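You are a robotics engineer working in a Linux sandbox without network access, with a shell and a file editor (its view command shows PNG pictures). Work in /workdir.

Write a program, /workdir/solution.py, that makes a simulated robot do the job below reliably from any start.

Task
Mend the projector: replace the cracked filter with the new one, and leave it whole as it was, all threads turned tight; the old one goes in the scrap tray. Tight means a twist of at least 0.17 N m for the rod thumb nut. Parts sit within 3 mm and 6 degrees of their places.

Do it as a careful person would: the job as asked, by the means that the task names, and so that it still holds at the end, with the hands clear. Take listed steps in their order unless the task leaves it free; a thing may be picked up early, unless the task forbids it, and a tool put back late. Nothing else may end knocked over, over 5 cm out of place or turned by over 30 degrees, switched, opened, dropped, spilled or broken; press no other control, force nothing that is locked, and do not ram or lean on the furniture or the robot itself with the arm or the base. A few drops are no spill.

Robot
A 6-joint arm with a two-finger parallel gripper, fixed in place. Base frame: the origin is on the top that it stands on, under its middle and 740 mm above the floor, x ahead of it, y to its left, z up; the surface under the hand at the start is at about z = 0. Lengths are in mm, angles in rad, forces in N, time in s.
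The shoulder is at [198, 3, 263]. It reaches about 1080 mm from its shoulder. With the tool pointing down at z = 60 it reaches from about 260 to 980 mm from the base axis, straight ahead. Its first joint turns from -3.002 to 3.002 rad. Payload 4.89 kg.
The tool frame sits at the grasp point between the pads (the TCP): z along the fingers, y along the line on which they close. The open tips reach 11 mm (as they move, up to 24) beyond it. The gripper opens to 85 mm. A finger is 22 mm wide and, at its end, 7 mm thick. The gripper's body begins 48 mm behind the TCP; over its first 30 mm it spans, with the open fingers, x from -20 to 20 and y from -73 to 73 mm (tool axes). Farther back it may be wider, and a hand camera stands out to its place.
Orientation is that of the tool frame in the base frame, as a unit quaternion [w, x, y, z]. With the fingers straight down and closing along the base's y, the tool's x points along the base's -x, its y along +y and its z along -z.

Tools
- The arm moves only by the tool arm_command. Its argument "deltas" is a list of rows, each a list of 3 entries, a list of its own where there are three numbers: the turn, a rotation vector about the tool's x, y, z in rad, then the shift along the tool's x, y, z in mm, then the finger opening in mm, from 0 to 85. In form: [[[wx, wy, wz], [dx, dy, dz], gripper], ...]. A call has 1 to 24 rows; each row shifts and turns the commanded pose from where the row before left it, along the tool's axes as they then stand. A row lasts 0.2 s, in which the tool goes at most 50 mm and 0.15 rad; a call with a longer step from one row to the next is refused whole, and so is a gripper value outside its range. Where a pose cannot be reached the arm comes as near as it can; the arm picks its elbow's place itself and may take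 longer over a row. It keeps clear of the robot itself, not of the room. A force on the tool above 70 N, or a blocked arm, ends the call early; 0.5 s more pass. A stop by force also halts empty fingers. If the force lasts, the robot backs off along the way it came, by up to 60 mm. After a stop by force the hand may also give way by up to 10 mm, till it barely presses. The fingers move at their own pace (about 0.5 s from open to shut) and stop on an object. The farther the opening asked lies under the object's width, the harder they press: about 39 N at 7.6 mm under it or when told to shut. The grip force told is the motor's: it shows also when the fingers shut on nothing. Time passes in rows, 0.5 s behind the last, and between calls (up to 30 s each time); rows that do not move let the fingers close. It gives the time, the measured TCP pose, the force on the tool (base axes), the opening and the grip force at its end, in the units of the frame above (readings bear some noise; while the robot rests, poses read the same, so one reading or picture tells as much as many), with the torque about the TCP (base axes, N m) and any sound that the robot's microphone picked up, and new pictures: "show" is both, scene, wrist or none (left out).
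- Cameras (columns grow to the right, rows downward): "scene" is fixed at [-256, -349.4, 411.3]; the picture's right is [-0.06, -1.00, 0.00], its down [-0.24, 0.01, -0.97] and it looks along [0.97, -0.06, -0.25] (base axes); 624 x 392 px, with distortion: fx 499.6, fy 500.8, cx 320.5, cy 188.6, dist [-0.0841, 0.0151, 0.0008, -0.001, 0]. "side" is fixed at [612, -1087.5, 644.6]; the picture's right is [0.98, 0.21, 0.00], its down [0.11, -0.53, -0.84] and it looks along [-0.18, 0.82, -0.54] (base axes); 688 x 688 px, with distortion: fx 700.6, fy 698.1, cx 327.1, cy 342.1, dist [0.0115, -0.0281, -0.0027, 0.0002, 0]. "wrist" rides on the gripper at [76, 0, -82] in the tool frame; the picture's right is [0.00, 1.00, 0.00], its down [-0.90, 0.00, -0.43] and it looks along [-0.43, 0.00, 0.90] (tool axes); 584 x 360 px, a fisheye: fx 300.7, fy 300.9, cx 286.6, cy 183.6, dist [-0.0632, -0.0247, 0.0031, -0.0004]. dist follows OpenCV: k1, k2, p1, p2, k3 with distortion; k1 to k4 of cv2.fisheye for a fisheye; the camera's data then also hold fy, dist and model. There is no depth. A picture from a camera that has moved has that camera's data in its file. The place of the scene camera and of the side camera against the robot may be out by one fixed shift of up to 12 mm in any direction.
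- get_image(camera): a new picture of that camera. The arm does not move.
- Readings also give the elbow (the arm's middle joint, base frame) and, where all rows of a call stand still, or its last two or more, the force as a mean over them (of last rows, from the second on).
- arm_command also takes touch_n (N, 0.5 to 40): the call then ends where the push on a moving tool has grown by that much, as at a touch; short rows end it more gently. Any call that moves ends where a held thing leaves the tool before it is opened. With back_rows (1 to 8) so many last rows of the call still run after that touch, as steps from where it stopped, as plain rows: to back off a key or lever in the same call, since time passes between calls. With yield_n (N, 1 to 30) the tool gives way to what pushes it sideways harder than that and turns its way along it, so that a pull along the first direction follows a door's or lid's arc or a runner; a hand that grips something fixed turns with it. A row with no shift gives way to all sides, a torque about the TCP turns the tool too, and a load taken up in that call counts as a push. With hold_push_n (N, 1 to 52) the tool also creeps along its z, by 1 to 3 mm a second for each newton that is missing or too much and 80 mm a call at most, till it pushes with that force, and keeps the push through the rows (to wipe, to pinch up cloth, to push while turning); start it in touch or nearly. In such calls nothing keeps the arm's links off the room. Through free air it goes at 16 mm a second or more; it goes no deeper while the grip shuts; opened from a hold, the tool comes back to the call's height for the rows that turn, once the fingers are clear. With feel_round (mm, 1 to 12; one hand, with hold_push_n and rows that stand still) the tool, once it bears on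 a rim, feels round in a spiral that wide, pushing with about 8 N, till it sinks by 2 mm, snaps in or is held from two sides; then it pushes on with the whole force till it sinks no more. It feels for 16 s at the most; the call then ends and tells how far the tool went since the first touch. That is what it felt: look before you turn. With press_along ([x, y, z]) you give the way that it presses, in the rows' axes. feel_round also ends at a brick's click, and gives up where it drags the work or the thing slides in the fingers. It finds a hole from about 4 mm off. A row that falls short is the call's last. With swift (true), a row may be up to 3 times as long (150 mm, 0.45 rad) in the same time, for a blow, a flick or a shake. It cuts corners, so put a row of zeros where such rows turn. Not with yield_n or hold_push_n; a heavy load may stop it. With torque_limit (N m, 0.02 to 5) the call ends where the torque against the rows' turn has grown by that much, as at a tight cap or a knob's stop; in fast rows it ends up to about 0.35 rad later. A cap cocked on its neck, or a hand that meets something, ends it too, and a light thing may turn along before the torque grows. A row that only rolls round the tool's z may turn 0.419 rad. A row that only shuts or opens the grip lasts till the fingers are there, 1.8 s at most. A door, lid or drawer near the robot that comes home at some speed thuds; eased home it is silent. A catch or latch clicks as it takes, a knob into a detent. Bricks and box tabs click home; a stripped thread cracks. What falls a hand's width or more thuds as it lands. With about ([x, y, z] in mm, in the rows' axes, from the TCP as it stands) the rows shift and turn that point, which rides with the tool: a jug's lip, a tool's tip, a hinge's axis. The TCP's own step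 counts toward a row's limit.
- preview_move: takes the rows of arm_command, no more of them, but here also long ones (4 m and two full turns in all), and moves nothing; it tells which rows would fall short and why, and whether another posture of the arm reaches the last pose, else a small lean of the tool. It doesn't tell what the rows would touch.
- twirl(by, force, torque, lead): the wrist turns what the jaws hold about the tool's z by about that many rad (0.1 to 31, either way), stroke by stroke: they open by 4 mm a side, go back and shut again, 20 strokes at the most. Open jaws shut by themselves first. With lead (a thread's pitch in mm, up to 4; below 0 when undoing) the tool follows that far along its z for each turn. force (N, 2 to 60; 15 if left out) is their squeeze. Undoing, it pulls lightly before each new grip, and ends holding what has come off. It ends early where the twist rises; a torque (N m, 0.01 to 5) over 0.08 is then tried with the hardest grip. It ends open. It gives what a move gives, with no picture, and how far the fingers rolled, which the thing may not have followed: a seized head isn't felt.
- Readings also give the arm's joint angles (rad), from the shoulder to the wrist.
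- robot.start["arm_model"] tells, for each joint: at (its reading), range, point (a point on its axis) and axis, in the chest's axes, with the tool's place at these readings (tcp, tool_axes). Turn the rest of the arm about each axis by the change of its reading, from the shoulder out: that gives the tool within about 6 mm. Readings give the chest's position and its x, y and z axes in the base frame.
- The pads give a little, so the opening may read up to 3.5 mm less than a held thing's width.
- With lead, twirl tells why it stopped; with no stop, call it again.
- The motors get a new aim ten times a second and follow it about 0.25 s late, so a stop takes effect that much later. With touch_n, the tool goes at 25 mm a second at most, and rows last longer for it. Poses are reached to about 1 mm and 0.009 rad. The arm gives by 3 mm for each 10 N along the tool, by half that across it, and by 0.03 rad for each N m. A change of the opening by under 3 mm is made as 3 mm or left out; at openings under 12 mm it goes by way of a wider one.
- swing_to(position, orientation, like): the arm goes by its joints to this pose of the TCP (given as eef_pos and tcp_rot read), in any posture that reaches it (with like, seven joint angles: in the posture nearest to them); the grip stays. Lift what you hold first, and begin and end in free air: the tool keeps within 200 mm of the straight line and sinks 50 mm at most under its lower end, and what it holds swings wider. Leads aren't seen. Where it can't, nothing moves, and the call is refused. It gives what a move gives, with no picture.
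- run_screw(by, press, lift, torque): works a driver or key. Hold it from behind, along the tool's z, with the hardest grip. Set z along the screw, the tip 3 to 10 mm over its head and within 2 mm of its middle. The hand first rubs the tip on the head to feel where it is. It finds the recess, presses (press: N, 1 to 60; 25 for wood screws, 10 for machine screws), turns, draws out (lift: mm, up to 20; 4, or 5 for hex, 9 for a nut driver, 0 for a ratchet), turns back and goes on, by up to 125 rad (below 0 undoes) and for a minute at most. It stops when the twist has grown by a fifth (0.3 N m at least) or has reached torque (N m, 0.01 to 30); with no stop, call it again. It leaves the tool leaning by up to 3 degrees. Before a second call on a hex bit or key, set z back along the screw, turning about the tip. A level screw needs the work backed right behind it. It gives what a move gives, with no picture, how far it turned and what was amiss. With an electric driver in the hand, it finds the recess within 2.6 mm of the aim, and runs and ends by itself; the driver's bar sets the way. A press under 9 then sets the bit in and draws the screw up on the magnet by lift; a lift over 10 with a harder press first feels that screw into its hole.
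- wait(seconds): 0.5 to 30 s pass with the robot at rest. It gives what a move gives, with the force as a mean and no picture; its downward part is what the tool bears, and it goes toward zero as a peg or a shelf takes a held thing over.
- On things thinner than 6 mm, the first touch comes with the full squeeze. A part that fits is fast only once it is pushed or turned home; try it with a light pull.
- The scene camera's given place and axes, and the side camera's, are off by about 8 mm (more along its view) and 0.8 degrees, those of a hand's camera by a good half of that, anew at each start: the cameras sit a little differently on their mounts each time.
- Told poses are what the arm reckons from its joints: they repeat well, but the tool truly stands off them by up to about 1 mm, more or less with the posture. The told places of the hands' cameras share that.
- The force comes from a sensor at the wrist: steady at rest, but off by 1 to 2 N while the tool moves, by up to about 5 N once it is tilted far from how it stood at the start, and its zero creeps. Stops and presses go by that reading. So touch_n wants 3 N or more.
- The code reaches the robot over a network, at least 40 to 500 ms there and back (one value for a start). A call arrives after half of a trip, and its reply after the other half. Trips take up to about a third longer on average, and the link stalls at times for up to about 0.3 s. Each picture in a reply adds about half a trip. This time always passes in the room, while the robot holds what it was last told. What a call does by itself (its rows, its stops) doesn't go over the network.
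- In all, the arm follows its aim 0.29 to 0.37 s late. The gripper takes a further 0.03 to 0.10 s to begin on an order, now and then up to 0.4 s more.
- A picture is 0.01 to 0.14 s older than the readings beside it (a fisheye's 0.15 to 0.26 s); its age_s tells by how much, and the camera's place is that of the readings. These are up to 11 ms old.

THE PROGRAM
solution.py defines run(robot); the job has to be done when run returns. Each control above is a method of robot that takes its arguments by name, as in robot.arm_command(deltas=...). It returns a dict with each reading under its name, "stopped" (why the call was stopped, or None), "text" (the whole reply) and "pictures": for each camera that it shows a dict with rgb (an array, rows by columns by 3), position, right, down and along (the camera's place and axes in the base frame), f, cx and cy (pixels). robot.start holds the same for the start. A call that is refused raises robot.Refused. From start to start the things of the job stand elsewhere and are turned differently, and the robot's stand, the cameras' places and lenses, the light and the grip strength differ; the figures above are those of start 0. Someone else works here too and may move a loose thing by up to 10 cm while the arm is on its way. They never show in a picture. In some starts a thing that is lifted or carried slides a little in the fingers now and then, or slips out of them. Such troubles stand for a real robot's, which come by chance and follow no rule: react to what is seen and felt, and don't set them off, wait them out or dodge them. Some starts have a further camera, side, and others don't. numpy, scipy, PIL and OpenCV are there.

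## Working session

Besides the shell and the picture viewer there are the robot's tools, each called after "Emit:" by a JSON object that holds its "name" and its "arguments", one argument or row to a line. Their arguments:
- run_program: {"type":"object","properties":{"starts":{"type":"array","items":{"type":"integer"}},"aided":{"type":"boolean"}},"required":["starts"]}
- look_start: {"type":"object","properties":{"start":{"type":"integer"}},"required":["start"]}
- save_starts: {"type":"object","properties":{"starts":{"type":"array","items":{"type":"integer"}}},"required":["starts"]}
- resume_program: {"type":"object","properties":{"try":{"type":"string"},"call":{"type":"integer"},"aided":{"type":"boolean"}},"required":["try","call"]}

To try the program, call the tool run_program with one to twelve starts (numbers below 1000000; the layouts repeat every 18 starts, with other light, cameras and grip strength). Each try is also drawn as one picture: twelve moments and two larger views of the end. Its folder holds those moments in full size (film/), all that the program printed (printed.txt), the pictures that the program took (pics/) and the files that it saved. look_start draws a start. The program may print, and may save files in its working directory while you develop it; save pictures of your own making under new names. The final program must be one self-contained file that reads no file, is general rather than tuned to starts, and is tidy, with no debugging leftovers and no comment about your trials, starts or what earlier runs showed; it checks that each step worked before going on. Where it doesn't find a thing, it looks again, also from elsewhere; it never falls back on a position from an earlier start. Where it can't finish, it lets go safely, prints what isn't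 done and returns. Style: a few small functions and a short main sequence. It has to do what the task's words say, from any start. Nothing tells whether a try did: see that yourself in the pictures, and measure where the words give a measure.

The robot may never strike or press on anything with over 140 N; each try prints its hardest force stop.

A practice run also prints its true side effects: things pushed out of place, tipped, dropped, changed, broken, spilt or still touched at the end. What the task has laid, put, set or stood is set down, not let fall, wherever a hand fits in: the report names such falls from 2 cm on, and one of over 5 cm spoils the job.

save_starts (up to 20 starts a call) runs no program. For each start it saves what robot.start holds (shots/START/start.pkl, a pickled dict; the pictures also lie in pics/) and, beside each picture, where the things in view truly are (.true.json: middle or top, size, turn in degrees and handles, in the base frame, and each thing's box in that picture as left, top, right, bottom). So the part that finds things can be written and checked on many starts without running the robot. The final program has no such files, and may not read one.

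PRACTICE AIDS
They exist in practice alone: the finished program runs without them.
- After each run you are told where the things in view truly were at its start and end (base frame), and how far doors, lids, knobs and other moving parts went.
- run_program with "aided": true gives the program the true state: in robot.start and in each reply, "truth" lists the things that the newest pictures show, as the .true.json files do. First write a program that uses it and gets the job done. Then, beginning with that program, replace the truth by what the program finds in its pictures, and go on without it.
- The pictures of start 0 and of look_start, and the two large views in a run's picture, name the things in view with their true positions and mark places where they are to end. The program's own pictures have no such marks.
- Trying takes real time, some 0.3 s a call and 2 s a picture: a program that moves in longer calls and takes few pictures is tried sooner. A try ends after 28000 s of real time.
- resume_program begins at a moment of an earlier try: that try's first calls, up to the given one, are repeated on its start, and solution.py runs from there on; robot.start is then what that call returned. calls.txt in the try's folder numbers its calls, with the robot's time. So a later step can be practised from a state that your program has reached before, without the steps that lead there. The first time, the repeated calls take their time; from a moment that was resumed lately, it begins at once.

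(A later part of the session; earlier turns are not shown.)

```bash
cd /workdir; cat dev/p2_hand.py; cat dev/p3_job.py; cat dev/p4_dev.py; cat dev/build.sh
```

```text
# ---------------------------------------------------------------- the arm

ARM_AXIS, ARM_OFFSET = np.array([60.0, 0.0]), 133.0


def polar(xy):
    x, y = np.moveaxis(xy - ARM_AXIS, -1, 0)
    return np.hypot(x, y), np.arctan2(y, x)


def rest_heading(xy):
    """The tool's heading at this place with the last joint in the middle of its range."""
    radius, bearing = polar(xy)
    return bearing - np.arcsin(np.minimum(ARM_OFFSET / radius, 1)) + np.pi


def roll_of(pose):
    return wrap(heading_of(pose) - rest_heading(xy_of(pose)))


def at_height(pose, z):
    return frame((0, 0, z - pose[2, 3])) @ pose


def raised(pose, rise):
    return frame((0, 0, rise)) @ pose


def path(start, goal, step=45.0):
    """Tool poses from start to goal, round the arm's axis and within the last joint's range."""
    ends = np.array([[*polar(xy_of(p)), p[2, 3], rest_heading(xy_of(p)) + roll_of(p)] for p in (start, goal)])
    change = ends[1] - ends[0]
    leans = [turn_of(np.linalg.inv(downward((0, 0), 0, heading_of(p))) @ p) for p in (start, goal)]
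    length = np.linalg.norm([change[0], change[1] * ends[:, 0].max(), change[2]])
    count = int(max(length / step, (abs(change[3]) + np.linalg.norm(leans[1] - leans[0])) / .14)) + 1
    poses = []
    for part in np.linspace(0, 1, count + 1):
        radius, bearing, z, heading = ends[0] + part * change
        lean = leans[0] + part * (leans[1] - leans[0])
        poses.append(downward(ARM_AXIS + radius * along(bearing), z, heading) @ frame(turn=lean))
    return poses


def tip_depth(opening):
    return np.interp(opening, [24, 44, 60, 85], [24.4, 22.3, 19.3, 11.4])


def hand_points(opening):
    """Points on the underside of the fingers, knuckles, palm and camera, in the tool's frame."""
    half, tip = opening / 2, tip_depth(opening)
    finger = [(11, half + 8, tip), (11, half + 14, tip - 20), (14, half + 20, tip - 36), (14, half + 32, tip - 46),
              (14, (half + 101) / 2, tip / 2 - 60), (14, 69, -75), (38, 25, -62)]
    points = [(a * x, b * y, z) for x, y, z in finger for a in (-1, 0, 1) for b in (-1, 1)]
    return np.array(points + [(x, y, z) for x, z in ((60, -85), (85, -75), (108, -90)) for y in (-20, 0, 20)])


class Hand:
    """The robot's hand and camera, and the pictures taken so far."""

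    def __init__(self, robot):
        self.robot, self.state, self.opening = robot, robot.start, 85.0
        self.aim, self.mount, self.views = self.pose(), np.zeros(6), []

    def pose(self):
        w, x, y, z = self.state["tcp_rot"]
        return frame(self.state["eef_pos"], Rotation.from_quat([x, y, z, w]).as_rotvec())

    def stay(self, rows=1, **options):
        self.state = self.robot.arm_command(deltas=[[[0, 0, 0], [0, 0, 0], self.opening]] * rows, **options)

    def grip(self, opening):
        self.opening = float(opening)
        self.stay()

    def holds(self, width):
        return abs(self.state["grip_width"] - width) < 3.5 and self.state["finger_force"] > 8

    def look(self):
        self.stay(show="wrist")
        self.views.append(View(self.state["pictures"]["wrist"], self.mount))
        return self.views[-1]

    def move(self, goal, step=45.0, **guard):
        """Go to the pose; tells whether it got there without a stop."""
        poses = path(self.aim, goal, step)
        steps = [np.linalg.inv(a) @ b for a, b in zip(poses, poses[1:])]
        rows = [[turn_of(s).tolist(), s[:3, 3].tolist(), self.opening] for s in steps]
        for first in range(0, len(rows), 24):
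            self.state = self.robot.arm_command(deltas=rows[first:first + 24], **guard)
            if self.state["stopped"]:
                break
        error = np.linalg.inv(goal) @ self.pose()
        arrived = not self.state["stopped"] and np.linalg.norm(error[:3, 3]) < 6
        # Half of a small error is friction, the other half is taken as drift of the commanded pose.
        self.aim = goal @ frame(error[:3, 3] / 2, turn_of(error) / 2) if arrived else self.pose()
        return arrived

    def settle(self, goal):
        """Go to the pose as exactly as the arm's friction lets it."""
        for _ in range(4):
            self.move(goal)
            if apart(self.pose(), goal) < .35:
                break

    def feel(self, goal, force=5.0):
        """Go slowly to the pose, but stop at a touch; tells how far above it the tool ended."""
        self.move(goal, 4.0, touch_n=force)
        return self.pose()[2, 3] - goal[2, 3]

    def rise(self, z):
        self.move(at_height(self.aim, max(z, self.aim[2, 3])))

    def twirl(self, **options):
        self.state = self.robot.twirl(**options)
        self.aim = self.pose()
        return self.state["stopped"] or ""

    def is_free(self, points):
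        """Whether the camera has seen through each point; low things may move, so they need a new picture."""
        floors = np.array([view.floor_behind(points) for view in self.views])
        return points[..., 2] > np.where(points[..., 2] > 25, floors.min(0), floors[-2:].min(0))

    def clearance(self, goal, opening, skip_under=0.0):
        """The free room (mm, up to 20) round the hand at this pose; below zero if it may touch something."""
        points = place(goal, hand_points(opening))
        points = points[points[:, 2] > skip_under]
        ring = np.c_[along(np.arange(8) * np.pi / 4), np.zeros(8)]
        for margin in (0, 4, 8, 12, 16, 20):
            blocked = ~self.is_free(points[:, None] + margin * ring)
            if blocked.any():
                return margin - 4 - blocked.mean()
        return 20.0

    def travel(self, goal):
        """Up, across at the lowest height at which the way is clear, and down; tells whether it got there."""
        body = np.vstack([hand_points(self.opening), [(x, y, 34) for x in (-52, 0, 52) for y in (-32, 32)]])
        for z in (max(self.aim[2, 3], goal[2, 3]), NEAR, 230.0, HIGH):
            z = max(z, self.aim[2, 3], goal[2, 3])
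            way = path(at_height(self.aim, z), at_height(goal, z), 15.0)
            if self.views and self.is_free(np.array([place(pose, body) for pose in way])).all():
                break
        for pose in (at_height(self.aim, z), at_height(goal, z), goal):
            if not np.allclose(pose, self.aim, atol=.8) or pose is goal:
                if not self.move(pose):
                    return False
        return True


# ---------------------------------------------------------------- finding things

def view_from(hand, xy, z):
    """A picture from above this place, or from as near to it as the arm gets."""
    radius, bearing = polar(xy)
    xy = ARM_AXIS + np.clip(radius, 340, 720 if z > 250 else 860) * along(np.clip(bearing, -1.7, 1.7))
    hand.travel(downward(xy, z, polar(xy)[1] + np.pi))
    return hand.look()


def round_about(xy):
    """Places from which to look down on the bench round this point."""
    bearing = polar(xy)[1]
    out, left = along(bearing), along(bearing + np.pi / 2)
    return [xy + a * out + b * left for a, b in ((-70, -110), (-70, 110), (-240, 0), (120, -110), (120, 110),
                                                 (-140, -280), (-140, 280))]


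def find_projector(hand):
    """Search from above, first round the tray as the fixed cameras show it, then all over the bench."""
    fixed = [View(picture) for name, picture in hand.state["pictures"].items() if name != "wrist"]
    hints = [xy for view in fixed for xy in patches(view, TRAY, 0, (400, -100), 850)]
    sweep = [ARM_AXIS + radius * along(bearing) for radius in (400, 650) for bearing in np.arange(-1.5, 1.6, .5)]
    for xy in [spot for hint in hints[:1] for spot in round_about(hint)] + sweep:
        view = view_from(hand, xy, 380.0)
        for pose in detect(view, PROJECTOR, 0, view.origin, 480, RAISED, .8):
            if abs(pose[2, 3]) < 30 and (exact := survey(hand, pose)) is not None:
                return exact
    raise Trouble("the projector was not found")


def survey(hand, rough):
    """Look at the projector from several sides, which gives its exact pose and calibrates the camera."""
    rest = rest_heading(xy_of(rough))
    square = heading_of(rough) + np.round((rest - heading_of(rough)) / (np.pi / 2)) * np.pi / 2
    sightings = []
    for turn, back, side, z in ((0, 20, 0, 230), (-1, 15, 60, 160), (-1, 15, -60, 160), (0, 15, 60, 160),
                                (0, 15, -60, 160), (1, 15, 60, 160), (1, 15, -60, 160), (1, 20, 0, 150)):
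        hand.move(downward(xy_of(rough), z, square + turn * np.pi / 2) @ frame((-back, side, 0)))
        view = hand.look()
        sightings += [(view, pose) for pose in detect(view, PROJECTOR, 0, xy_of(rough), 50, RAISED, .7)[:1]]
    if len(sightings) < 5:
        return None
    mount, pose, share = calibrate(sightings)
    log("cal", len(sightings), mount[:3], mount[3:] * 1e3, xy_of(pose), np.degrees(heading_of(pose)), share)
    if share < .75:
        return None
    hand.mount = mount
    for view in hand.views:
        view.mount = mount
    return pose


def loose(view, kind, centre, half):
    """Things of this kind that lie on the bench, the nearest to the centre first; pictures of them don't count."""
    ring = np.c_[(np.abs(kind.outline[:, 0]).max() + 16) * along(np.arange(24) * np.pi / 12), np.zeros(24)]
    poses = [pose for pose in detect(view, kind, 0, centre, half, least=.4 if kind is TRAY else .65)
             if np.isfinite(view.floor_behind(place(pose, ring))).mean() > .3]
    return sorted(poses, key=lambda pose: np.linalg.norm(xy_of(pose) - centre))


def locate(hand, kind, near, name):
    """Find a loose thing: first where it was last seen, else from further up and from other sides."""
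    known = [pose for view in hand.views[::-1] for pose in loose(view, kind, near, 400)] if kind is not NUT else []
    hint = xy_of(known[0]) if known else near
    for xy, z in [(hint, NEAR + 20)] + [(spot, HIGH) for spot in round_about(near)]:
        view = view_from(hand, xy, z)
        found = loose(view, kind, hint, 450)
        if found and z == HIGH:
            found = loose(view_from(hand, xy_of(found[0]), NEAR + 20), kind, xy_of(found[0]), 150) or found
        if found:
            log("found", name, xy_of(found[0]), np.degrees(heading_of(found[0])))
            return found[0]
    raise Trouble(f"the {name} was not found")


def free_spot(hand, near, taken=()):
    """A place within easy reach, close by, with bare bench all round it."""
    points = grid(near, 320, 10.0, 1)
    bare = np.any([view.floor_behind(points) == 0 for view in hand.views], 0)
    room, xy = ndimage.distance_transform_edt(np.pad(bare, 1))[1:-1, 1:-1] * 10, points[..., :2]
    for other in taken:
        room = np.minimum(room, np.linalg.norm(xy - other, axis=-1))
    radius, bearing = polar(xy)
    score = np.minimum(room, 90) - .15 * np.linalg.norm(xy - near, axis=-1)
    score[(radius < 340) | (radius > 780) | (bearing < -1.55)] = -np.inf
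    return xy.reshape(-1, 2)[score.argmax()]


# ---------------------------------------------------------------- handling

def grip_pose(thing, width, heading):
    """The tool's pose for holding the thing, with the fingertips just above its underside."""
    return downward(xy_of(thing), thing[2, 3] + tip_depth(width) + 2, heading)


def lengthwise(thing):
    """The headings along the thing that the last joint reaches, the easier first."""
    headings = [heading_of(thing) + turn for turn in (0, np.pi)]
    rolls = [abs(wrap(heading - rest_heading(xy_of(thing)))) for heading in headings]
    return [heading for roll, heading in sorted(zip(rolls, headings)) if roll < 2.75]


def grasp(hand, goal, width):
    """From above the pose, go down round the thing and shut the fingers on it."""
    if hand.feel(goal, 7.0) > 2:
        return False
    hand.grip(width - 9)
    log("grasp", hand.pose()[:3, 3] - goal[:3, 3], hand.state["grip_width"], hand.state["wrist_force"])
    return hand.holds(width)


def pick(hand, kind, width, near, name):
    """Pick a thing up from the bench; gives its pose in the tool's frame."""
    for _ in range(5):
        hand.grip(width + 14)
        thing = locate(hand, kind, near, name)
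        near = xy_of(thing)
        rest = rest_heading(near)
        headings = lengthwise(thing) if kind is FILTER else rest + np.array([0, .6, -.6, 1.2, -1.2, 1.8, -1.8])
        options = [grip_pose(thing, width, heading) for heading in headings]
        rooms = [hand.clearance(goal, hand.opening, 30) for goal in options]
        log("rooms", rooms)
        goal = options[int(np.argmax(rooms))]
        hand.travel(raised(goal, 130 if max(rooms) < 12 else 50))
        hand.feel(raised(goal, 45), 7.0)
        exact, share = fit(hand.look(), kind, thing)
        log("hover", xy_of(exact) - xy_of(thing), share)
        if share > .65:
            goal = exact @ np.linalg.inv(thing) @ goal
            if grasp(hand, goal, width):
                grip = np.linalg.inv(hand.pose()) @ exact
                hand.feel(raised(goal, 12), 12.0)
                hand.rise(goal[2, 3] + 45)
                return grip
        hand.grip(width + 14)
        hand.rise(NEAR)
    raise Trouble(f"the {name} could not be picked up")


def in_hand(hand, kind, grip):
    """The held thing's pose in the tool's frame, measured anew."""
    view, tool = hand.look(), hand.pose()
    axes = tool @ frame(turn=(np.pi, 0, 0))
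    guess = frame(place(tool, grip[:3, 3]), turn_of(axes))
    out = []
    for spread in ((4, 1, 0, 0, 0, .02), PINCHED):
        pose, share = fit(view, kind, guess, spread)
        seen = np.linalg.inv(tool) @ pose
        out.append(seen)
        log("in hand", seen[:3, 3], np.degrees(turn_of(np.linalg.inv(axes) @ pose)), share, "was", grip[:3, 3])
    return out[0]


def set_down(hand, goal, width):
    """Lower the held thing till it stands, let go of it and draw back."""
    hand.travel(raised(goal, 45))
    hand.move(raised(goal, 10))
    height = hand.feel(raised(goal, -5)) - 5
    log("set down", height, hand.state["grip_width"])
    hand.grip(width + 8)
    hand.rise(goal[2, 3] + 60)


# ---------------------------------------------------------------- the steps of the job

def take_off_nut(hand, rod, spot):
    hand.grip(40)
    goal = grip_pose(raised(rod, NUT_SEAT), NUT_WIDTH, rest_heading(xy_of(rod)))
    hand.travel(at_height(goal, NEAR))
    hand.settle(raised(goal, 18))
    if not grasp(hand, goal, NUT_WIDTH):
        raise Trouble("a nut could not be gripped")
    for _ in range(8):
        why = hand.twirl(by=-31, lead=-PITCH, force=30, torque=.8)
        log("undo", why, hand.state["fingers rolled"], hand.state["eef_pos"])
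        if "come off" in why:
            break
    else:
        raise Trouble("a nut did not come off")
    hand.opening = NUT_WIDTH - 9
    hand.feel(raised(hand.aim, 14), 10.0)
    hand.rise(NEAR + 5)
    in_hand(hand, NUT, frame((0, 0, tip_depth(NUT_WIDTH) + 2)))
    set_down(hand, grip_pose(upright(spot, 0), NUT_WIDTH, rest_heading(spot)), NUT_WIDTH)


def scrap_filter(hand, projector):
    tray = locate(hand, TRAY, xy_of(projector), "scrap tray")
    hand.grip(FILTER_WIDTH + 14)
    goal = grip_pose(raised(projector, FILTER_SEAT), FILTER_WIDTH, lengthwise(projector)[0])
    hand.travel(at_height(goal, NEAR))
    hand.settle(raised(goal, 14))
    if not grasp(hand, goal, FILTER_WIDTH):
        raise Trouble("the cracked filter could not be gripped")
    log("lift", hand.feel(raised(hand.aim, 45), 15.0), hand.state["wrist_force"])
    hand.rise(NEAR + 5)
    in_hand(hand, FILTER, frame((0, 0, tip_depth(FILTER_WIDTH) + 2)))
    options = [grip_pose(raised(tray, TRAY_FLOOR), FILTER_WIDTH, heading) for heading in lengthwise(tray)]
    rooms = [hand.clearance(goal, FILTER_WIDTH + 8, 40) for goal in options]
    goal = options[int(np.argmax(rooms))]
    hand.travel(raised(goal, 60))
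    exact, share = fit(hand.look(), TRAY, tray, reach=10)
    log("tray", rooms, xy_of(exact) - xy_of(tray), share)
    set_down(hand, goal, FILTER_WIDTH)


def fit_filter(hand, projector):
    grip = pick(hand, FILTER, FILTER_WIDTH, xy_of(projector), "new filter")
    seat = upright(xy_of(projector), FILTER_SEAT, lengthwise(projector)[0])
    hand.travel(at_height(grip_pose(seat, FILTER_WIDTH, heading_of(seat)), NEAR + 5))
    goal = seat @ np.linalg.inv(in_hand(hand, FILTER, grip))
    hand.settle(raised(goal, ROD_TOP - FILTER_SEAT + 4))
    height = hand.feel(raised(goal, -3), 6.0) - 3
    log("filter on", height, xy_of(hand.pose()) - xy_of(goal), hand.state["wrist_force"])
    if height > 2:
        raise Trouble("the new filter did not go onto the rods")
    hand.grip(FILTER_WIDTH + 14)
    hand.rise(NEAR)


def fit_nut(hand, rod, spot):
    grip = pick(hand, NUT, NUT_WIDTH, spot, "nut")
    seat = upright(xy_of(rod), NUT_SEAT, rest_heading(xy_of(rod)))
    hand.travel(at_height(grip_pose(seat, NUT_WIDTH, heading_of(seat)), NEAR + 5))
    goal = seat @ np.linalg.inv(in_hand(hand, NUT, grip))
    hand.settle(raised(goal, ROD_TOP - NUT_SEAT + 4))
    height = hand.feel(goal, 5.0)
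    log("nut on", height, xy_of(hand.pose()) - xy_of(goal), hand.state["wrist_force"])
    for _ in range(6):
        why = hand.twirl(by=31, lead=PITCH, force=30, torque=TIGHT)
        log("do up", why, hand.state["fingers rolled"], hand.state["eef_pos"], hand.state["moment"])
        if why:
            break
    hand.grip(40)
    hand.rise(NEAR)
    log("nut now", *[(p[:3, 3] - seat[:3, 3], s) for p, s in [fit(hand.look(), NUT, seat, RAISED)]][0])


def run(robot):
    hand = Hand(robot)
    try:
        projector = find_projector(hand)
        rods = [projector @ frame((x, 0, 0)) for x in (-ROD_X, ROD_X)]
        spots = []
        for rod in rods:
            spots.append(free_spot(hand, xy_of(rod), spots))
            log("spot", spots[-1])
            take_off_nut(hand, rod, spots[-1])
        scrap_filter(hand, projector)
        fit_filter(hand, projector)
        for rod, spot in zip(rods, spots):
            fit_nut(hand, rod, spot)
    except Trouble as trouble:
        print("Not done:", trouble)
    hand.rise(230.0)


# ---- development only
import json as _json
np.set_printoptions(suppress=True, linewidth=200, precision=2)
_LOG = open("log.txt", "w", buffering=1)
_CALLS = open("trace.txt", "w", buffering=1)
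_N = [0, 0.0]


def log(*a):
    print(f"#{_N[0]} {_N[1]:.0f}s", *[round(float(x), 2) if isinstance(x, (float, np.floating)) else
                                       np.round(x, 2) if isinstance(x, list) else x for x in a], file=_LOG)


class _Spy:
    def __init__(self, robot):
        self._r, self.start, self.Refused = robot, robot.start, robot.Refused

    def __getattr__(self, name):
        def call(**kw):
            r = getattr(self._r, name)(**kw)
            _N[0] += 1
            _N[1] = r.get("clock", _N[1])
            args = {k: (len(v), v[-1][2]) if k == "deltas" else v for k, v in kw.items()}
            skip = ("text", "pictures", "elbow", "chest position", "chest axes", "joint angles", "joints allow a turn about the tool's z of", "truth")
            print(_N[0], name, args, {k: v for k, v in r.items() if k not in skip}, file=_CALLS)
            if r.get("truth"):
                print("   truth", [(t["name"], t.get("centre"), t["yaw"], t.get("tilt")) for t in r["truth"] if "filter" in t["name"] or "nut" in t["name"] or "tray" in t["name"]], file=_CALLS)
            if r.get("stopped") and "as much as was asked" not in r["stopped"] and name != "twirl":
                log("STOP", r["stopped"], r.get("eef_pos"))
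            if any("sound" in k or "heard" in k for k in r):
                log("SOUND", {k: v for k, v in r.items() if "sound" in k or "heard" in k})
            return r
        return call


_run = run


def run(robot):
    _run(_Spy(robot))
cd /workdir; cat dev/p1_vision.py dev/p2_hand.py dev/p3_job.py dev/p4_dev.py $@ > solution.py; python3 -m py_compile solution.py; date
```

```bash
cd /workdir; for s in 0 1 5 10 11 17; do echo "=== $s"; cat runs/005_start$s/log.txt | cut -c1-220; cat runs/005_start$s/printed.txt; done
```

```text
=== 0
#19 33s cal 8 [ -2.03  -7.82 -11.79] [ 1.35 -2.55  8.59] [ 523.87 -300.31] 135.04 0.91
#19 33s spot [ 447.93 -404.33]
#26 46s grasp [ 0.17 -0.17  0.25] 24.7 [-0.8 -1.1  0.3]
#27 113s undo  -15.18 [ 547.7 -323.4  122.9]
#28 176s undo  -12.57 [ 547.4 -323.2  124.8]
#29 241s undo  -12.57 [ 548.  -323.5  126. ]
#30 258s undo it has come off its thread and is still held -3.14 [ 549.  -325.5  131.5]
#33 262s in hand [-1.41  0.06 26.35] [0. 0. 0.] 0.86 was [ 0.    0.   26.35]
#33 262s in hand [-2.71  0.18 27.25] [-0.33  3.51  0.03] 0.89 was [ 0.    0.   26.35]
#38 273s set down -0.45 24.5
#40 276s spot [ 409.82 -196.28]
#50 289s grasp [-0.42  0.28  0.15] 24.7 [-2.  -1.6  1. ]
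#51 356s undo  -15.18 [ 499.4 -275.3  122.8]
#52 418s undo  -12.57 [ 499.9 -275.3  124.4]
#53 479s undo it has come off its thread and is still held -12.57 [ 500.1 -276.1  131. ]
#56 483s in hand [ 0.58  0.   26.35] [ 0.  0. -0.] 0.88 was [ 0.    0.   26.35]
#56 483s in hand [-0.8   0.02 27.32] [-0.06  3.81  0.01] 0.89 was [ 0.    0.   26.35]
#61 494s set down -0.55 24.5
#67 504s found scrap tray [ 676.39 -375.21] 135.06
#74 514s grasp [ 0.13 -0.19  0.1 ] 43.9 [-0.4  0.   0.2]
#75 517s lift -0.45 [ 0.   0.1 -1.4]
#77 519s in hand [ 0.6   0.14 24.3 ] [0.   0.   0.37] 0.89 was [ 0.   0.  24.3]
#77 519s in hand [-0.67  0.24 25.51] [-0.37  1.32  0.37] 0.92 was [ 0.   0.  24.3]
#81 525s tray [-4.08] [ 0.4  -0.58] 0.69
#85 532s set down 0.3 43.9
#92 545s found new filter [ 531.92 -508.66] 64.18
#92 545s rooms [20. 20.]
#97 554s hover [0.18 0.24] 0.98
#99 558s grasp [0.2  0.32 1.1 ] 43.9 [ 0.1 -0.3  1.1]
#105 568s in hand [-0.39  0.05 25.4 ] [-0.    0.    0.21] 0.76 was [-0.4   0.01 25.4 ]
#105 568s in hand [-1.7   0.18 26.63] [-0.59  1.52  0.24] 0.9 was [-0.4   0.01 25.4 ]
#107 572s filter on 0.0 [-0.37 -0.04] [ 0.5 -0.6  0.7]
#114 581s found nut [ 448.86 -405.12] -13.9
#114 581s rooms [20. 20. 20. 20. 12. 20. 20.]
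#119 588s hover [0. 0.] 0.0
#125 596s found nut [ 392.2  -324.52] 0.0
#125 596s rooms [20.  8. 20. 12. 20. 20. -0.]
#130 603s hover [-0.12  0.6 ] 0.89
#132 608s grasp [0.21 0.12 0.85] 24.5 [ 1.  -0.3  0.9]
#138 616s in hand [-0.2   0.08 27.2 ] [ 0. -0. -0.] 0.84 was [ 0.08 -0.34 27.2 ]
#138 616s in hand [-1.65  0.11 28.58] [-0.13  1.08  0.  ] 0.91 was [ 0.08 -0.34 27.2 ]
#141 620s nut on 5.9 [ 0.06 -0.35] [0.2 0.  1.1]
#142 688s do up  18.33 [ 546.8 -324.2  124. ] [ 0.04 -0.01  0.03]
#143 750s do up  15.71 [ 546.6 -324.   120.9] [-0.02  0.    0.  ]
#144 788s do up the twist at the wrist rose to the torque asked for 4.17 [ 549.8 -325.9  118.6] [-0.05 -0.07  0.02]
#147 791s nut now [ 0.35 -0.4  -0.64] 0.95
#152 798s found nut [ 409.2  -195.59] 16.5
#152 798s rooms [-0.    3.99 20.   20.   -4.03 20.   12.  ]
#156 804s hover [-0.38  0.73] 0.97
#158 809s grasp [ 0.28  0.66 -0.45] 25.2 [0.4 0.6 0.9]
#164 818s in hand [-0.87  0.2  25.9 ] [-0. -0. -0.] 0.81 was [-0.63 -0.58 25.9 ]
#164 818s in hand [-4.05  0.21 28.83] [-0.12  2.95  0.01] 0.92 was [-0.63 -0.58 25.9 ]
#169 823s nut on 5.5 [0.13 0.08] [-0.4  0.   0.5]
#170 888s do up  18.33 [ 498.7 -276.4  121.8] [-0.01  0.01  0.02]
#171 951s do up  15.71 [ 498.9 -276.1  118.8] [0.01 0.   0.03]
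#172 987s do up the twist at the wrist rose to the torque asked for 3.96 [ 500.9 -277.1  118.4] [-0.09  0.03  0.01]
#175 990s nut now [ 0.53 -0.12 -0.86] 0.93
=== 1
#20 29s cal 8 [ 0.65  0.04 14.3 ] [-3.65  2.86 -0.28] [419.03 -54.41] 135.08 0.87
#20 29s spot [ 493.1  -238.42]
#30 43s grasp [0.1  0.52 0.25] 24.4 [1.4 1.1 0.3]
#31 108s undo  -15.18 [443.1 -78.5 123.4]
#32 183s undo  -15.71 [443.6 -78.3 125.6]
#33 245s undo  -12.57 [443.5 -78.6 127.5]
#34 262s undo it has come off its thread and is still held -3.14 [443.1 -77.9 132.1]
#37 266s in hand [ 0.62 -0.12 26.35] [ 0. -0. -0.] 0.66 was [ 0.    0.   26.35]
#37 266s in hand [-1.35 -0.05 28.14] [-0.43  2.46  0.03] 0.78 was [ 0.    0.   26.35]
#42 277s set down 2.85 24.4
#44 279s spot [394.95  99.59]
#51 289s grasp [-0.05  0.61 -0.15] 24.8 [0.4 1.9 1.5]
#52 354s undo  -15.18 [394.8 -30.2 122.1]
#53 427s undo  -15.71 [395.3 -29.8 124.6]
#54 490s undo  -12.57 [395.2 -30.  127.3]
#55 507s undo it has come off its thread and is still held -3.14 [395.3 -29.7 131.9]
#58 511s in hand [ 0.88  0.1  26.35] [-0. -0. -0.] 0.77 was [ 0.    0.   26.35]
#58 511s in hand [-0.37  0.12 27.31] [-0.16  2.91  0.01] 0.82 was [ 0.    0.   26.35]
#63 521s set down 0.55 24.4
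#69 530s found scrap tray [ 570.86 -129.14] 134.96
#78 542s grasp [ 0.27 -0.29  0.  ] 43.9 [-0.2 -0.1  0.2]
#79 545s lift -0.9 [-0.1  0.4 -1.3]
#81 547s in hand [ 0.8  -0.14 24.3 ] [ 0.   -0.   -0.08] 0.78 was [ 0.   0.  24.3]
#81 547s in hand [-0.11 -0.08 25.32] [-0.22  0.78  0.  ] 0.9 was [ 0.   0.  24.3]
#85 553s tray [-4.03] [ 0.66 -0.19] 0.58
#89 559s set down -0.1 43.9
#96 571s found new filter [ 367.82 -244.47] 60.86
#96 571s rooms [20.    3.99]
#101 579s hover [0.26 0.48] 0.94
#103 583s grasp [ 1.31 -0.51  0.9 ] 43.9 [ 0.6 -0.4  0.3]
#109 593s in hand [-0.44 -0.12 25.2 ] [-0.    0.    0.08] 0.82 was [-0.18 -1.44 25.2 ]
#109 593s in hand [-0.95 -0.12 25.61] [0.04 0.78 0.19] 0.85 was [-0.18 -1.44 25.2 ]
#114 600s filter on 0.0 [0.09 0.32] [-0.5  0.1  0.8]
#121 609s found nut [ 492.71 -239.58] 13.96
#121 609s rooms [20. 20. 20. 20. 20. 20. 20.]
#126 616s hover [0.02 0.24] 0.95
#128 621s grasp [ 0.27 -0.56  0.25] 24.4 [-0.3  0.2  0.1]
#134 629s in hand [ 1.   -0.34 26.6 ] [-0.  0. -0.] 0.69 was [ 0.61  0.14 26.6 ]
#134 629s in hand [-0.45 -0.32 27.81] [-0.19  2.79  0.01] 0.8 was [ 0.61  0.14 26.6 ]
#136 632s nut on 5.9 [-0.13 -0.24] [-0.3  0.3  0.7]
#137 695s do up  18.33 [443.6 -78.  125. ] [-0.06 -0.18 -0.02]
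#138 756s do up  15.71 [443.5 -78.3 122. ] [-0.17 -0.05 -0.01]
#139 790s do up the twist at the wrist rose to the torque asked for 4.0 [443.5 -78.2 121.6] [-0.08 -0.04  0.  ]
#142 793s nut now [ 0.11 -0.07 -0.05] 0.9
#147 800s found nut [394.45  99.27] -11.07
#147 800s rooms [ 8.   11.99 -4.03  7.99 -4.08 -4.03 -4.03]
#151 810s hover [-0.01 -0.13] 0.96
#153 814s grasp [-0.04  0.57 -0.95] 24.8 [0.4 0.4 0.7]
#159 823s in hand [-0.37 -0.37 25.4 ] [ 0.  0. -0.] 0.8 was [ 0.21 -0.63 25.4 ]
#159 823s in hand [-2.   -0.38 26.89] [ 0.02  1.76 -0.  ] 0.81 was [ 0.21 -0.63 25.4 ]
#161 826s nut on 6.0 [ 0.3  -0.39] [-0.8  0.2  1. ]
#162 891s do up  18.33 [394.6 -29.9 121.6] [-0.15 -0.09 -0.01]
#163 952s do up  15.71 [395.3 -30.1 118.7] [-0.12 -0.1  -0.02]
#164 989s do up the twist at the wrist rose to the torque asked for 4.33 [395.  -30.2 117.1] [-0.12 -0.09 -0.03]
#167 992s nut now [ 0.15 -0.17 -0.15] 0.88
=== 5
#20 30s cal 8 [-3.67 -1.16  5.26] [ 2.78  5.3  -0.55] [ 258.07 -284.51] 89.96 0.89
#20 30s spot [ 338.05 -558.51]
#27 42s grasp [-0.05  0.21  0.35] 24.4 [ 1.1 -0.9  0.3]
#28 110s undo  -15.18 [ 258.2 -318.4  123.9]
#29 186s undo  -15.71 [ 258.  -319.   125.4]
#30 232s undo it has come off its thread and is still held -9.43 [ 258.3 -318.7  131.1]
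#33 235s in hand [-0.81 -0.22 26.35] [-0.  0.  0.] 0.72 was [ 0.    0.   26.35]
#33 235s in hand [-1.76  0.04 26.97] [-1.35  2.88  0.04] 0.79 was [ 0.    0.   26.35]
#38 246s set down 5.75 24.8
#40 248s spot [ 148.1  -330.51]
#50 261s grasp [ 0.   -0.79  0.35] 24.8 [ 1.4 -0.7  0.2]
#51 328s undo  -15.18 [ 258.2 -250.9  122.6]
#52 405s undo  -15.71 [ 257.9 -250.7  125. ]
#53 451s undo it has come off its thread and is still held -9.43 [ 258.4 -250.9  131. ]
#56 454s in hand [-1.11  0.2  26.35] [-0. -0.  0.] 0.73 was [ 0.    0.   26.35]
#56 454s in hand [-2.11  0.49 26.8 ] [-1.65  4.79  0.07] 0.78 was [ 0.    0.   26.35]
#61 466s set down -0.95 24.4
#67 474s found scrap tray [ 208.92 -445.02] 171.99
#74 484s grasp [-0.27  0.11  0.4 ] 44.0 [0.6 0.2 0.1]
#75 488s lift -0.95 [ 0.9 -0.5 -1.4]
#77 489s in hand [ 0.77  0.33 24.3 ] [ 0.    0.   -0.01] 0.81 was [ 0.   0.  24.3]
#77 489s in hand [-0.39  0.41 25.62] [0.02 0.93 0.01] 0.88 was [ 0.   0.  24.3]
#81 497s tray [20. 20.] [1.66 0.3 ] 0.65
#84 500s set down 0.4 44.0
#91 513s found new filter [  79.37 -403.31] 0.51
#91 513s rooms [20. 20.]
#96 522s hover [0.37 0.19] 0.89
#98 526s grasp [-1.35 -0.17 -0.7 ] 44.0 [ 0.  -0.9 -0.1]
#102 532s in hand [ 0.98 -0.55 23.6 ] [ 0.    0.   -0.16] 0.76 was [ 1.4  -0.16 23.6 ]
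#102 532s in hand [ 0.37 -0.51 24.19] [-0.01  0.65 -0.16] 0.78 was [ 1.4  -0.16 23.6 ]
#107 541s filter on -0.1 [-0.42 -0.11] [0.8 0.2 1.1]
#114 550s found nut [ 338.17 -558.23] -12.74
#114 550s rooms [-4.03 -4.05 -4.05 -4.1  -4.1  -4.18 -4.13]
#118 560s hover [-0.2   0.33] 0.97
#120 565s grasp [ 0.24  1.   -0.15] 24.8 [ 0.8 -0.8  0.3]
#126 574s in hand [-2.23  0.44 26.2 ] [-0.  0.  0.] 0.82 was [-0.88 -0.59 26.2 ]
#126 574s in hand [-3.12  0.48 26.7 ] [-0.2   3.23  0.02] 0.86 was [-0.88 -0.59 26.2 ]
#131 579s nut on 15.9 [ 0.01 -0.59] [ 0.7 -0.8 -0.6]
#132 598s SOUND {'heard': 'thud, thud'}
#132 598s do up the grip shut on nothing 2.62 [ 256.6 -316.4  136.9] [0.06 0.09 0.03]
#135 601s nut now [-21.06  25.23  50.07] 0.09
#140 608s found nut [ 148.29 -333.09] 13.95
#140 608s rooms [ 4.    8.   16.   20.   -4.03 20.   20.  ]
#145 616s hover [-0.21 -0.02] 0.95
#147 621s grasp [-0.08  0.01  0.35] 24.8 [ 0.5 -0.7  0.7]
#149 623s STOP stopped in row 1: the held thing left the tool; the commanded pose is now the measured one [ 148.4 -332.4   71.8]
#150 624s STOP stopped in row 1: the held thing left the tool; the commanded pose is now the measured one [ 148.  -332.5  111. ]
#151 625s in hand [-0.19  0.   26.7 ] [0. 0. 0.] 0.0 was [-0.19  0.   26.7 ]
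#151 625s in hand [-0.19  0.   26.7 ] [0. 0. 0.] 0.0 was [-0.19  0.   26.7 ]
#153 629s nut on 0.2 [-0.15 -0.27] [ 0.4 -0.5  0.6]
#154 674s do up the twist at the wrist rose to the torque asked for 3.67 [ 258.2 -251.   120.8] [0.05 0.13 0.04]
#157 677s nut now [-35.24  33.22  79.42] 0.08
=== 10
#19 30s cal 8 [3.15 0.65 2.32] [-7.13  1.21  0.94] [ 158.45 -384.9 ] 90.12 0.85
#19 30s spot [ 148.52 -568.9 ]
#26 42s grasp [-0.32 -0.    0.45] 24.9 [-4.7  2.1  3.4]
#27 109s undo  -15.18 [ 158.  -418.8  122.7]
#28 171s undo  -12.57 [ 158.4 -419.   124.4]
#29 248s undo  -15.71 [ 158.4 -419.4  126.8]
#30 266s undo it has come off its thread and is still held -3.14 [ 158.4 -419.3  131.5]
#33 270s in hand [-0.04 -0.15 26.35] [-0.  0. -0.] 0.8 was [ 0.    0.   26.35]
#33 270s in hand [-1.44 -0.22 27.52] [ 0.18  2.56 -0.01] 0.85 was [ 0.    0.   26.35]
#38 280s set down 4.05 24.9
#40 282s spot [  68.38 -350.9 ]
#47 293s grasp [-0.18 -0.2   0.15] 24.9 [-0.8 -0.2  0.1]
#48 360s undo  -15.18 [ 158.  -350.9  123. ]
#49 422s undo  -12.57 [ 158.3 -350.7  124.9]
#50 483s undo it has come off its thread and is still held -12.57 [ 157.9 -350.7  131.8]
#53 486s in hand [-0.11 -0.06 26.35] [-0. -0. -0.] 0.78 was [ 0.    0.   26.35]
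#53 486s in hand [-1.37 -0.19 27.28] [ 0.75  3.38 -0.05] 0.89 was [ 0.    0.   26.35]
#60 497s set down 312.35 24.3
#61 498s SOUND {'heard': 'thud'}
#65 502s found scrap tray [  56.44 -492.73] 42.39
#74 513s grasp [-0.55  0.6  -0.1 ] 44.1 [-0.5  0.   0.1]
#75 516s lift -0.7 [-0.4  0.  -1.9]
#77 518s in hand [-0.3   0.71 24.3 ] [-0.    0.    0.01] 0.77 was [ 0.   0.  24.3]
#77 518s in hand [-1.    0.5  25.07] [ 1.07  0.29 -0.14] 0.78 was [ 0.   0.  24.3]
#81 524s tray [20. 20.] [0.36 2.09] 0.69
#85 530s set down 6.3 44.1
#92 543s found new filter [ 189.23 -657.69] 12.58
#92 543s rooms [-4.1  -4.13]
#97 555s hover [ 0.16 -0.14] 0.97
#99 560s grasp [0.21 0.54 0.2 ] 44.1 [-0.2  0.3  0.4]
#105 569s in hand [-0.16  0.51 24.5 ] [ 0.   -0.    0.22] 0.83 was [-0.32  0.53 24.5 ]
#105 569s in hand [-0.9   0.45 25.38] [0.16 0.49 0.25] 0.88 was [-0.32  0.53 24.5 ]
#110 575s filter on 13.5 [ 0.16 -0.16] [-0.4  0.2 -1.2]
Not done: the new filter did not go onto the rods
=== 11
#20 33s cal 8 [-3.63 -1.58 -1.46] [-11.24  -9.34  -5.65] [ 208.36 -283.71] 89.87 0.86
#20 33s spot [ 128.28 -417.71]
#27 46s grasp [-0.18  0.21 -0.15] 24.7 [-0.3  0.4  0.2]
#28 113s undo  -15.18 [ 208.5 -317.9  122. ]
#29 189s undo  -15.71 [ 208.  -317.8  124.3]
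#30 249s undo it has come off its thread and is still held -12.57 [ 208.4 -317.7  130.6]
#33 253s in hand [-1.22 -0.17 26.35] [-0.  0.  0.] 0.88 was [ 0.    0.   26.35]
#33 253s in hand [-1.81 -0.08 26.66] [-0.44  2.18  0.02] 0.85 was [ 0.    0.   26.35]
#38 265s set down -0.75 24.5
#40 267s spot [  78.44 -339.71]
#47 278s grasp [-0.54 -0.39  0.05] 24.7 [-1.6  1.2  1.1]
#48 346s undo  -15.18 [ 208.2 -249.4  122.9]
#49 422s undo  -15.71 [ 208.2 -250.   126.1]
#50 495s undo  -10.87 [ 207.7 -250.1  127.8]
#51 516s undo it has come off its thread and is still held -4.89 [ 208.1 -250.2  132.6]
#54 519s in hand [ 0.22 -0.35 26.35] [ 0. -0. -0.] 0.65 was [ 0.    0.   26.35]
#54 519s in hand [-1.9  -0.13 28.2 ] [-1.16  3.72  0.05] 0.78 was [ 0.    0.   26.35]
#61 531s set down 305.45 24.5
#62 532s SOUND {'heard': 'thud'}
#67 540s found scrap tray [ 262.82 -444.21] 89.79
#76 552s grasp [-0.16 -0.09 -0.2 ] 43.9 [-2.3  1.1 -0.4]
#77 555s lift -0.45 [-0.8  0.6 -2. ]
#79 557s in hand [-0.37  0.6  24.3 ] [ 0.    0.   -0.38] 0.76 was [ 0.   0.  24.3]
#79 557s in hand [-1.38  0.67 25.39] [-0.28  1.05 -0.22] 0.87 was [ 0.   0.  24.3]
#83 564s tray [-0.01] [ 0.37 -1.14] 0.69
#87 570s set down 0.1 43.9
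#94 583s found new filter [ 336.26 -298.46] 90.76
#94 583s rooms [-4.36 -4.49]
#98 593s hover [0.33 0.15] 0.93
#100 598s grasp [-0.59 -0.19 -0.1 ] 43.9 [-1.1  1.2  0.6]
#106 607s in hand [ 0.27  0.63 24.2 ] [ 0.    0.   -0.33] 0.74 was [ 0.32  0.66 24.2 ]
#106 607s in hand [-0.72  0.72 25.37] [-0.02  0.6  -0.28] 0.81 was [ 0.32  0.66 24.2 ]
#111 614s filter on -0.1 [ 0.16 -0.02] [-0.8  0.6 -1.3]
#118 624s found nut [ 128.19 -417.42] -13.34
#118 624s rooms [20. 20. 20. 20. 20. 20. 20.]
#122 630s hover [-0.13 -0.13] 0.73
#124 635s grasp [ 0.84 -0.25  0.15] 24.5 [-1.1  1.  -0.2]
#130 644s in hand [-0.22  0.3  26.5 ] [ 0.  0. -0.] 0.85 was [ 0.16 -0.84 26.5 ]
#130 644s in hand [-0.91  0.45 27.03] [-0.62  1.61  0.02] 0.86 was [ 0.16 -0.84 26.5 ]
#135 650s nut on 5.8 [ 0.02 -0.2 ] [-1.8  0.  -0.3]
#136 716s do up  18.33 [ 208.  -318.   123.4] [-0.05 -0.18  0.  ]
#137 778s do up  15.71 [ 207.9 -317.8  121.2] [-0.07 -0.13 -0.01]
#138 813s do up the twist at the wrist rose to the torque asked for 3.96 [ 208.4 -318.1  120.2] [-0.06 -0.11 -0.01]
#141 817s nut now [ 0.31 -0.3  -0.59] 0.92
#145 822s found nut [  90.05 -333.59] 1.15
#145 822s rooms [ 8.    8.   16.   20.   11.99 20.   20.  ]
#150 829s hover [ 0.95 -0.72] 0.91
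#159 841s found nut [  90.52 -334.04] -0.9
#159 841s rooms [ 8.  8. 20. 20. 12. 20. 20.]
#165 849s hover [0.04 0.41] 0.92
#174 861s found nut [  90.59 -334.21] -12.49
#174 861s rooms [ 8.  8. 20. 20. 12. 20. 20.]
#179 870s hover [-0.19  0.44] 0.77
#188 881s found nut [  90.67 -334.16] 12.41
#188 881s rooms [ 8.  8. 20. 20. 12. 20. 20.]
#194 890s hover [-0.27  0.24] 0.88
#203 902s found nut [  90.36 -334.03] 11.81
#203 902s rooms [ 8.  8. 20. 20. 12. 20. 20.]
#209 912s hover [0.21 0.37] 0.82
Not done: the nut could not be picked up
=== 17
#19 31s cal 8 [3.39 1.57 5.87] [ 7.63 -4.27  4.56] [636.04 107.3 ] 179.93 0.89
#19 31s spot [790.04 107.26]
#29 47s grasp [-0.14  0.54  0.25] 24.7 [0.6 0.3 0.5]
#30 114s undo  -15.18 [668.8 108.2 123.1]
#31 177s undo  -12.57 [669.7 107.4 124.2]
#32 240s undo  -12.57 [669.2 107.8 126.5]
#33 259s undo it has come off its thread and is still held -3.14 [669.5 107.1 131.1]
#36 262s in hand [-1.5   0.26 26.35] [-0.  0. -0.] 0.82 was [ 0.    0.   26.35]
#36 262s in hand [-2.92  0.36 27.59] [-0.4   2.26  0.02] 0.84 was [ 0.    0.   26.35]
#41 274s set down -0.65 24.7
#43 276s spot [492.04 107.35]
#53 290s grasp [ 0.66  0.25 -0.15] 24.7 [0.5 2.3 1. ]
#54 357s undo  -15.18 [601.8 107.7 122.9]
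#55 420s undo  -12.57 [601.9 107.4 124.4]
#56 483s undo  -12.57 [601.6 107.4 125.5]
#57 502s undo it has come off its thread and is still held -3.14 [601.7 107.7 131.6]
#60 505s in hand [-0.49  0.42 26.35] [-0.  0. -0.] 0.8 was [ 0.    0.   26.35]
#60 505s in hand [-1.69  0.38 27.34] [ 0.02  2.71 -0.  ] 0.77 was [ 0.    0.   26.35]
#65 516s set down -1.25 24.7
#71 526s found scrap tray [659.39 207.27] 178.42
#81 538s grasp [0.06 0.5  0.6 ] 43.9 [0.3 0.4 1.7]
#82 542s lift 0.65 [ 0.2  0.1 -0.9]
#84 544s in hand [ 0.66 -0.38 24.3 ] [ 0.    0.   -0.15] 0.74 was [ 0.   0.  24.3]
#84 544s in hand [-0.81 -0.41 25.96] [-0.24  1.37 -0.06] 0.86 was [ 0.   0.  24.3]
#88 550s tray [-4.13] [0.9  0.09] 0.67
#92 556s set down 0.8 43.9
#99 569s found new filter [933.56 160.1 ] 28.56
#99 569s rooms [-4.15 -4.38]
#105 589s hover [-0.06 -0.1 ] 0.9
#107 593s grasp [-1.5 -0.5 -0.4] 43.9 [0.7 0.4 2.5]
#111 598s in hand [-1.26 -0.44 23.9 ] [-0.    0.   -0.31] 0.65 was [-1.52 -0.22 23.9 ]
#111 598s in hand [-1.4  -0.46 23.54] [-0.05  0.9  -0.42] 0.77 was [-1.52 -0.22 23.9 ]
#116 606s filter on 34.6 [ 0.11 -0.44] [ 0.3 -0.1 -0.6]
Not done: the new filter did not go onto the rods
```

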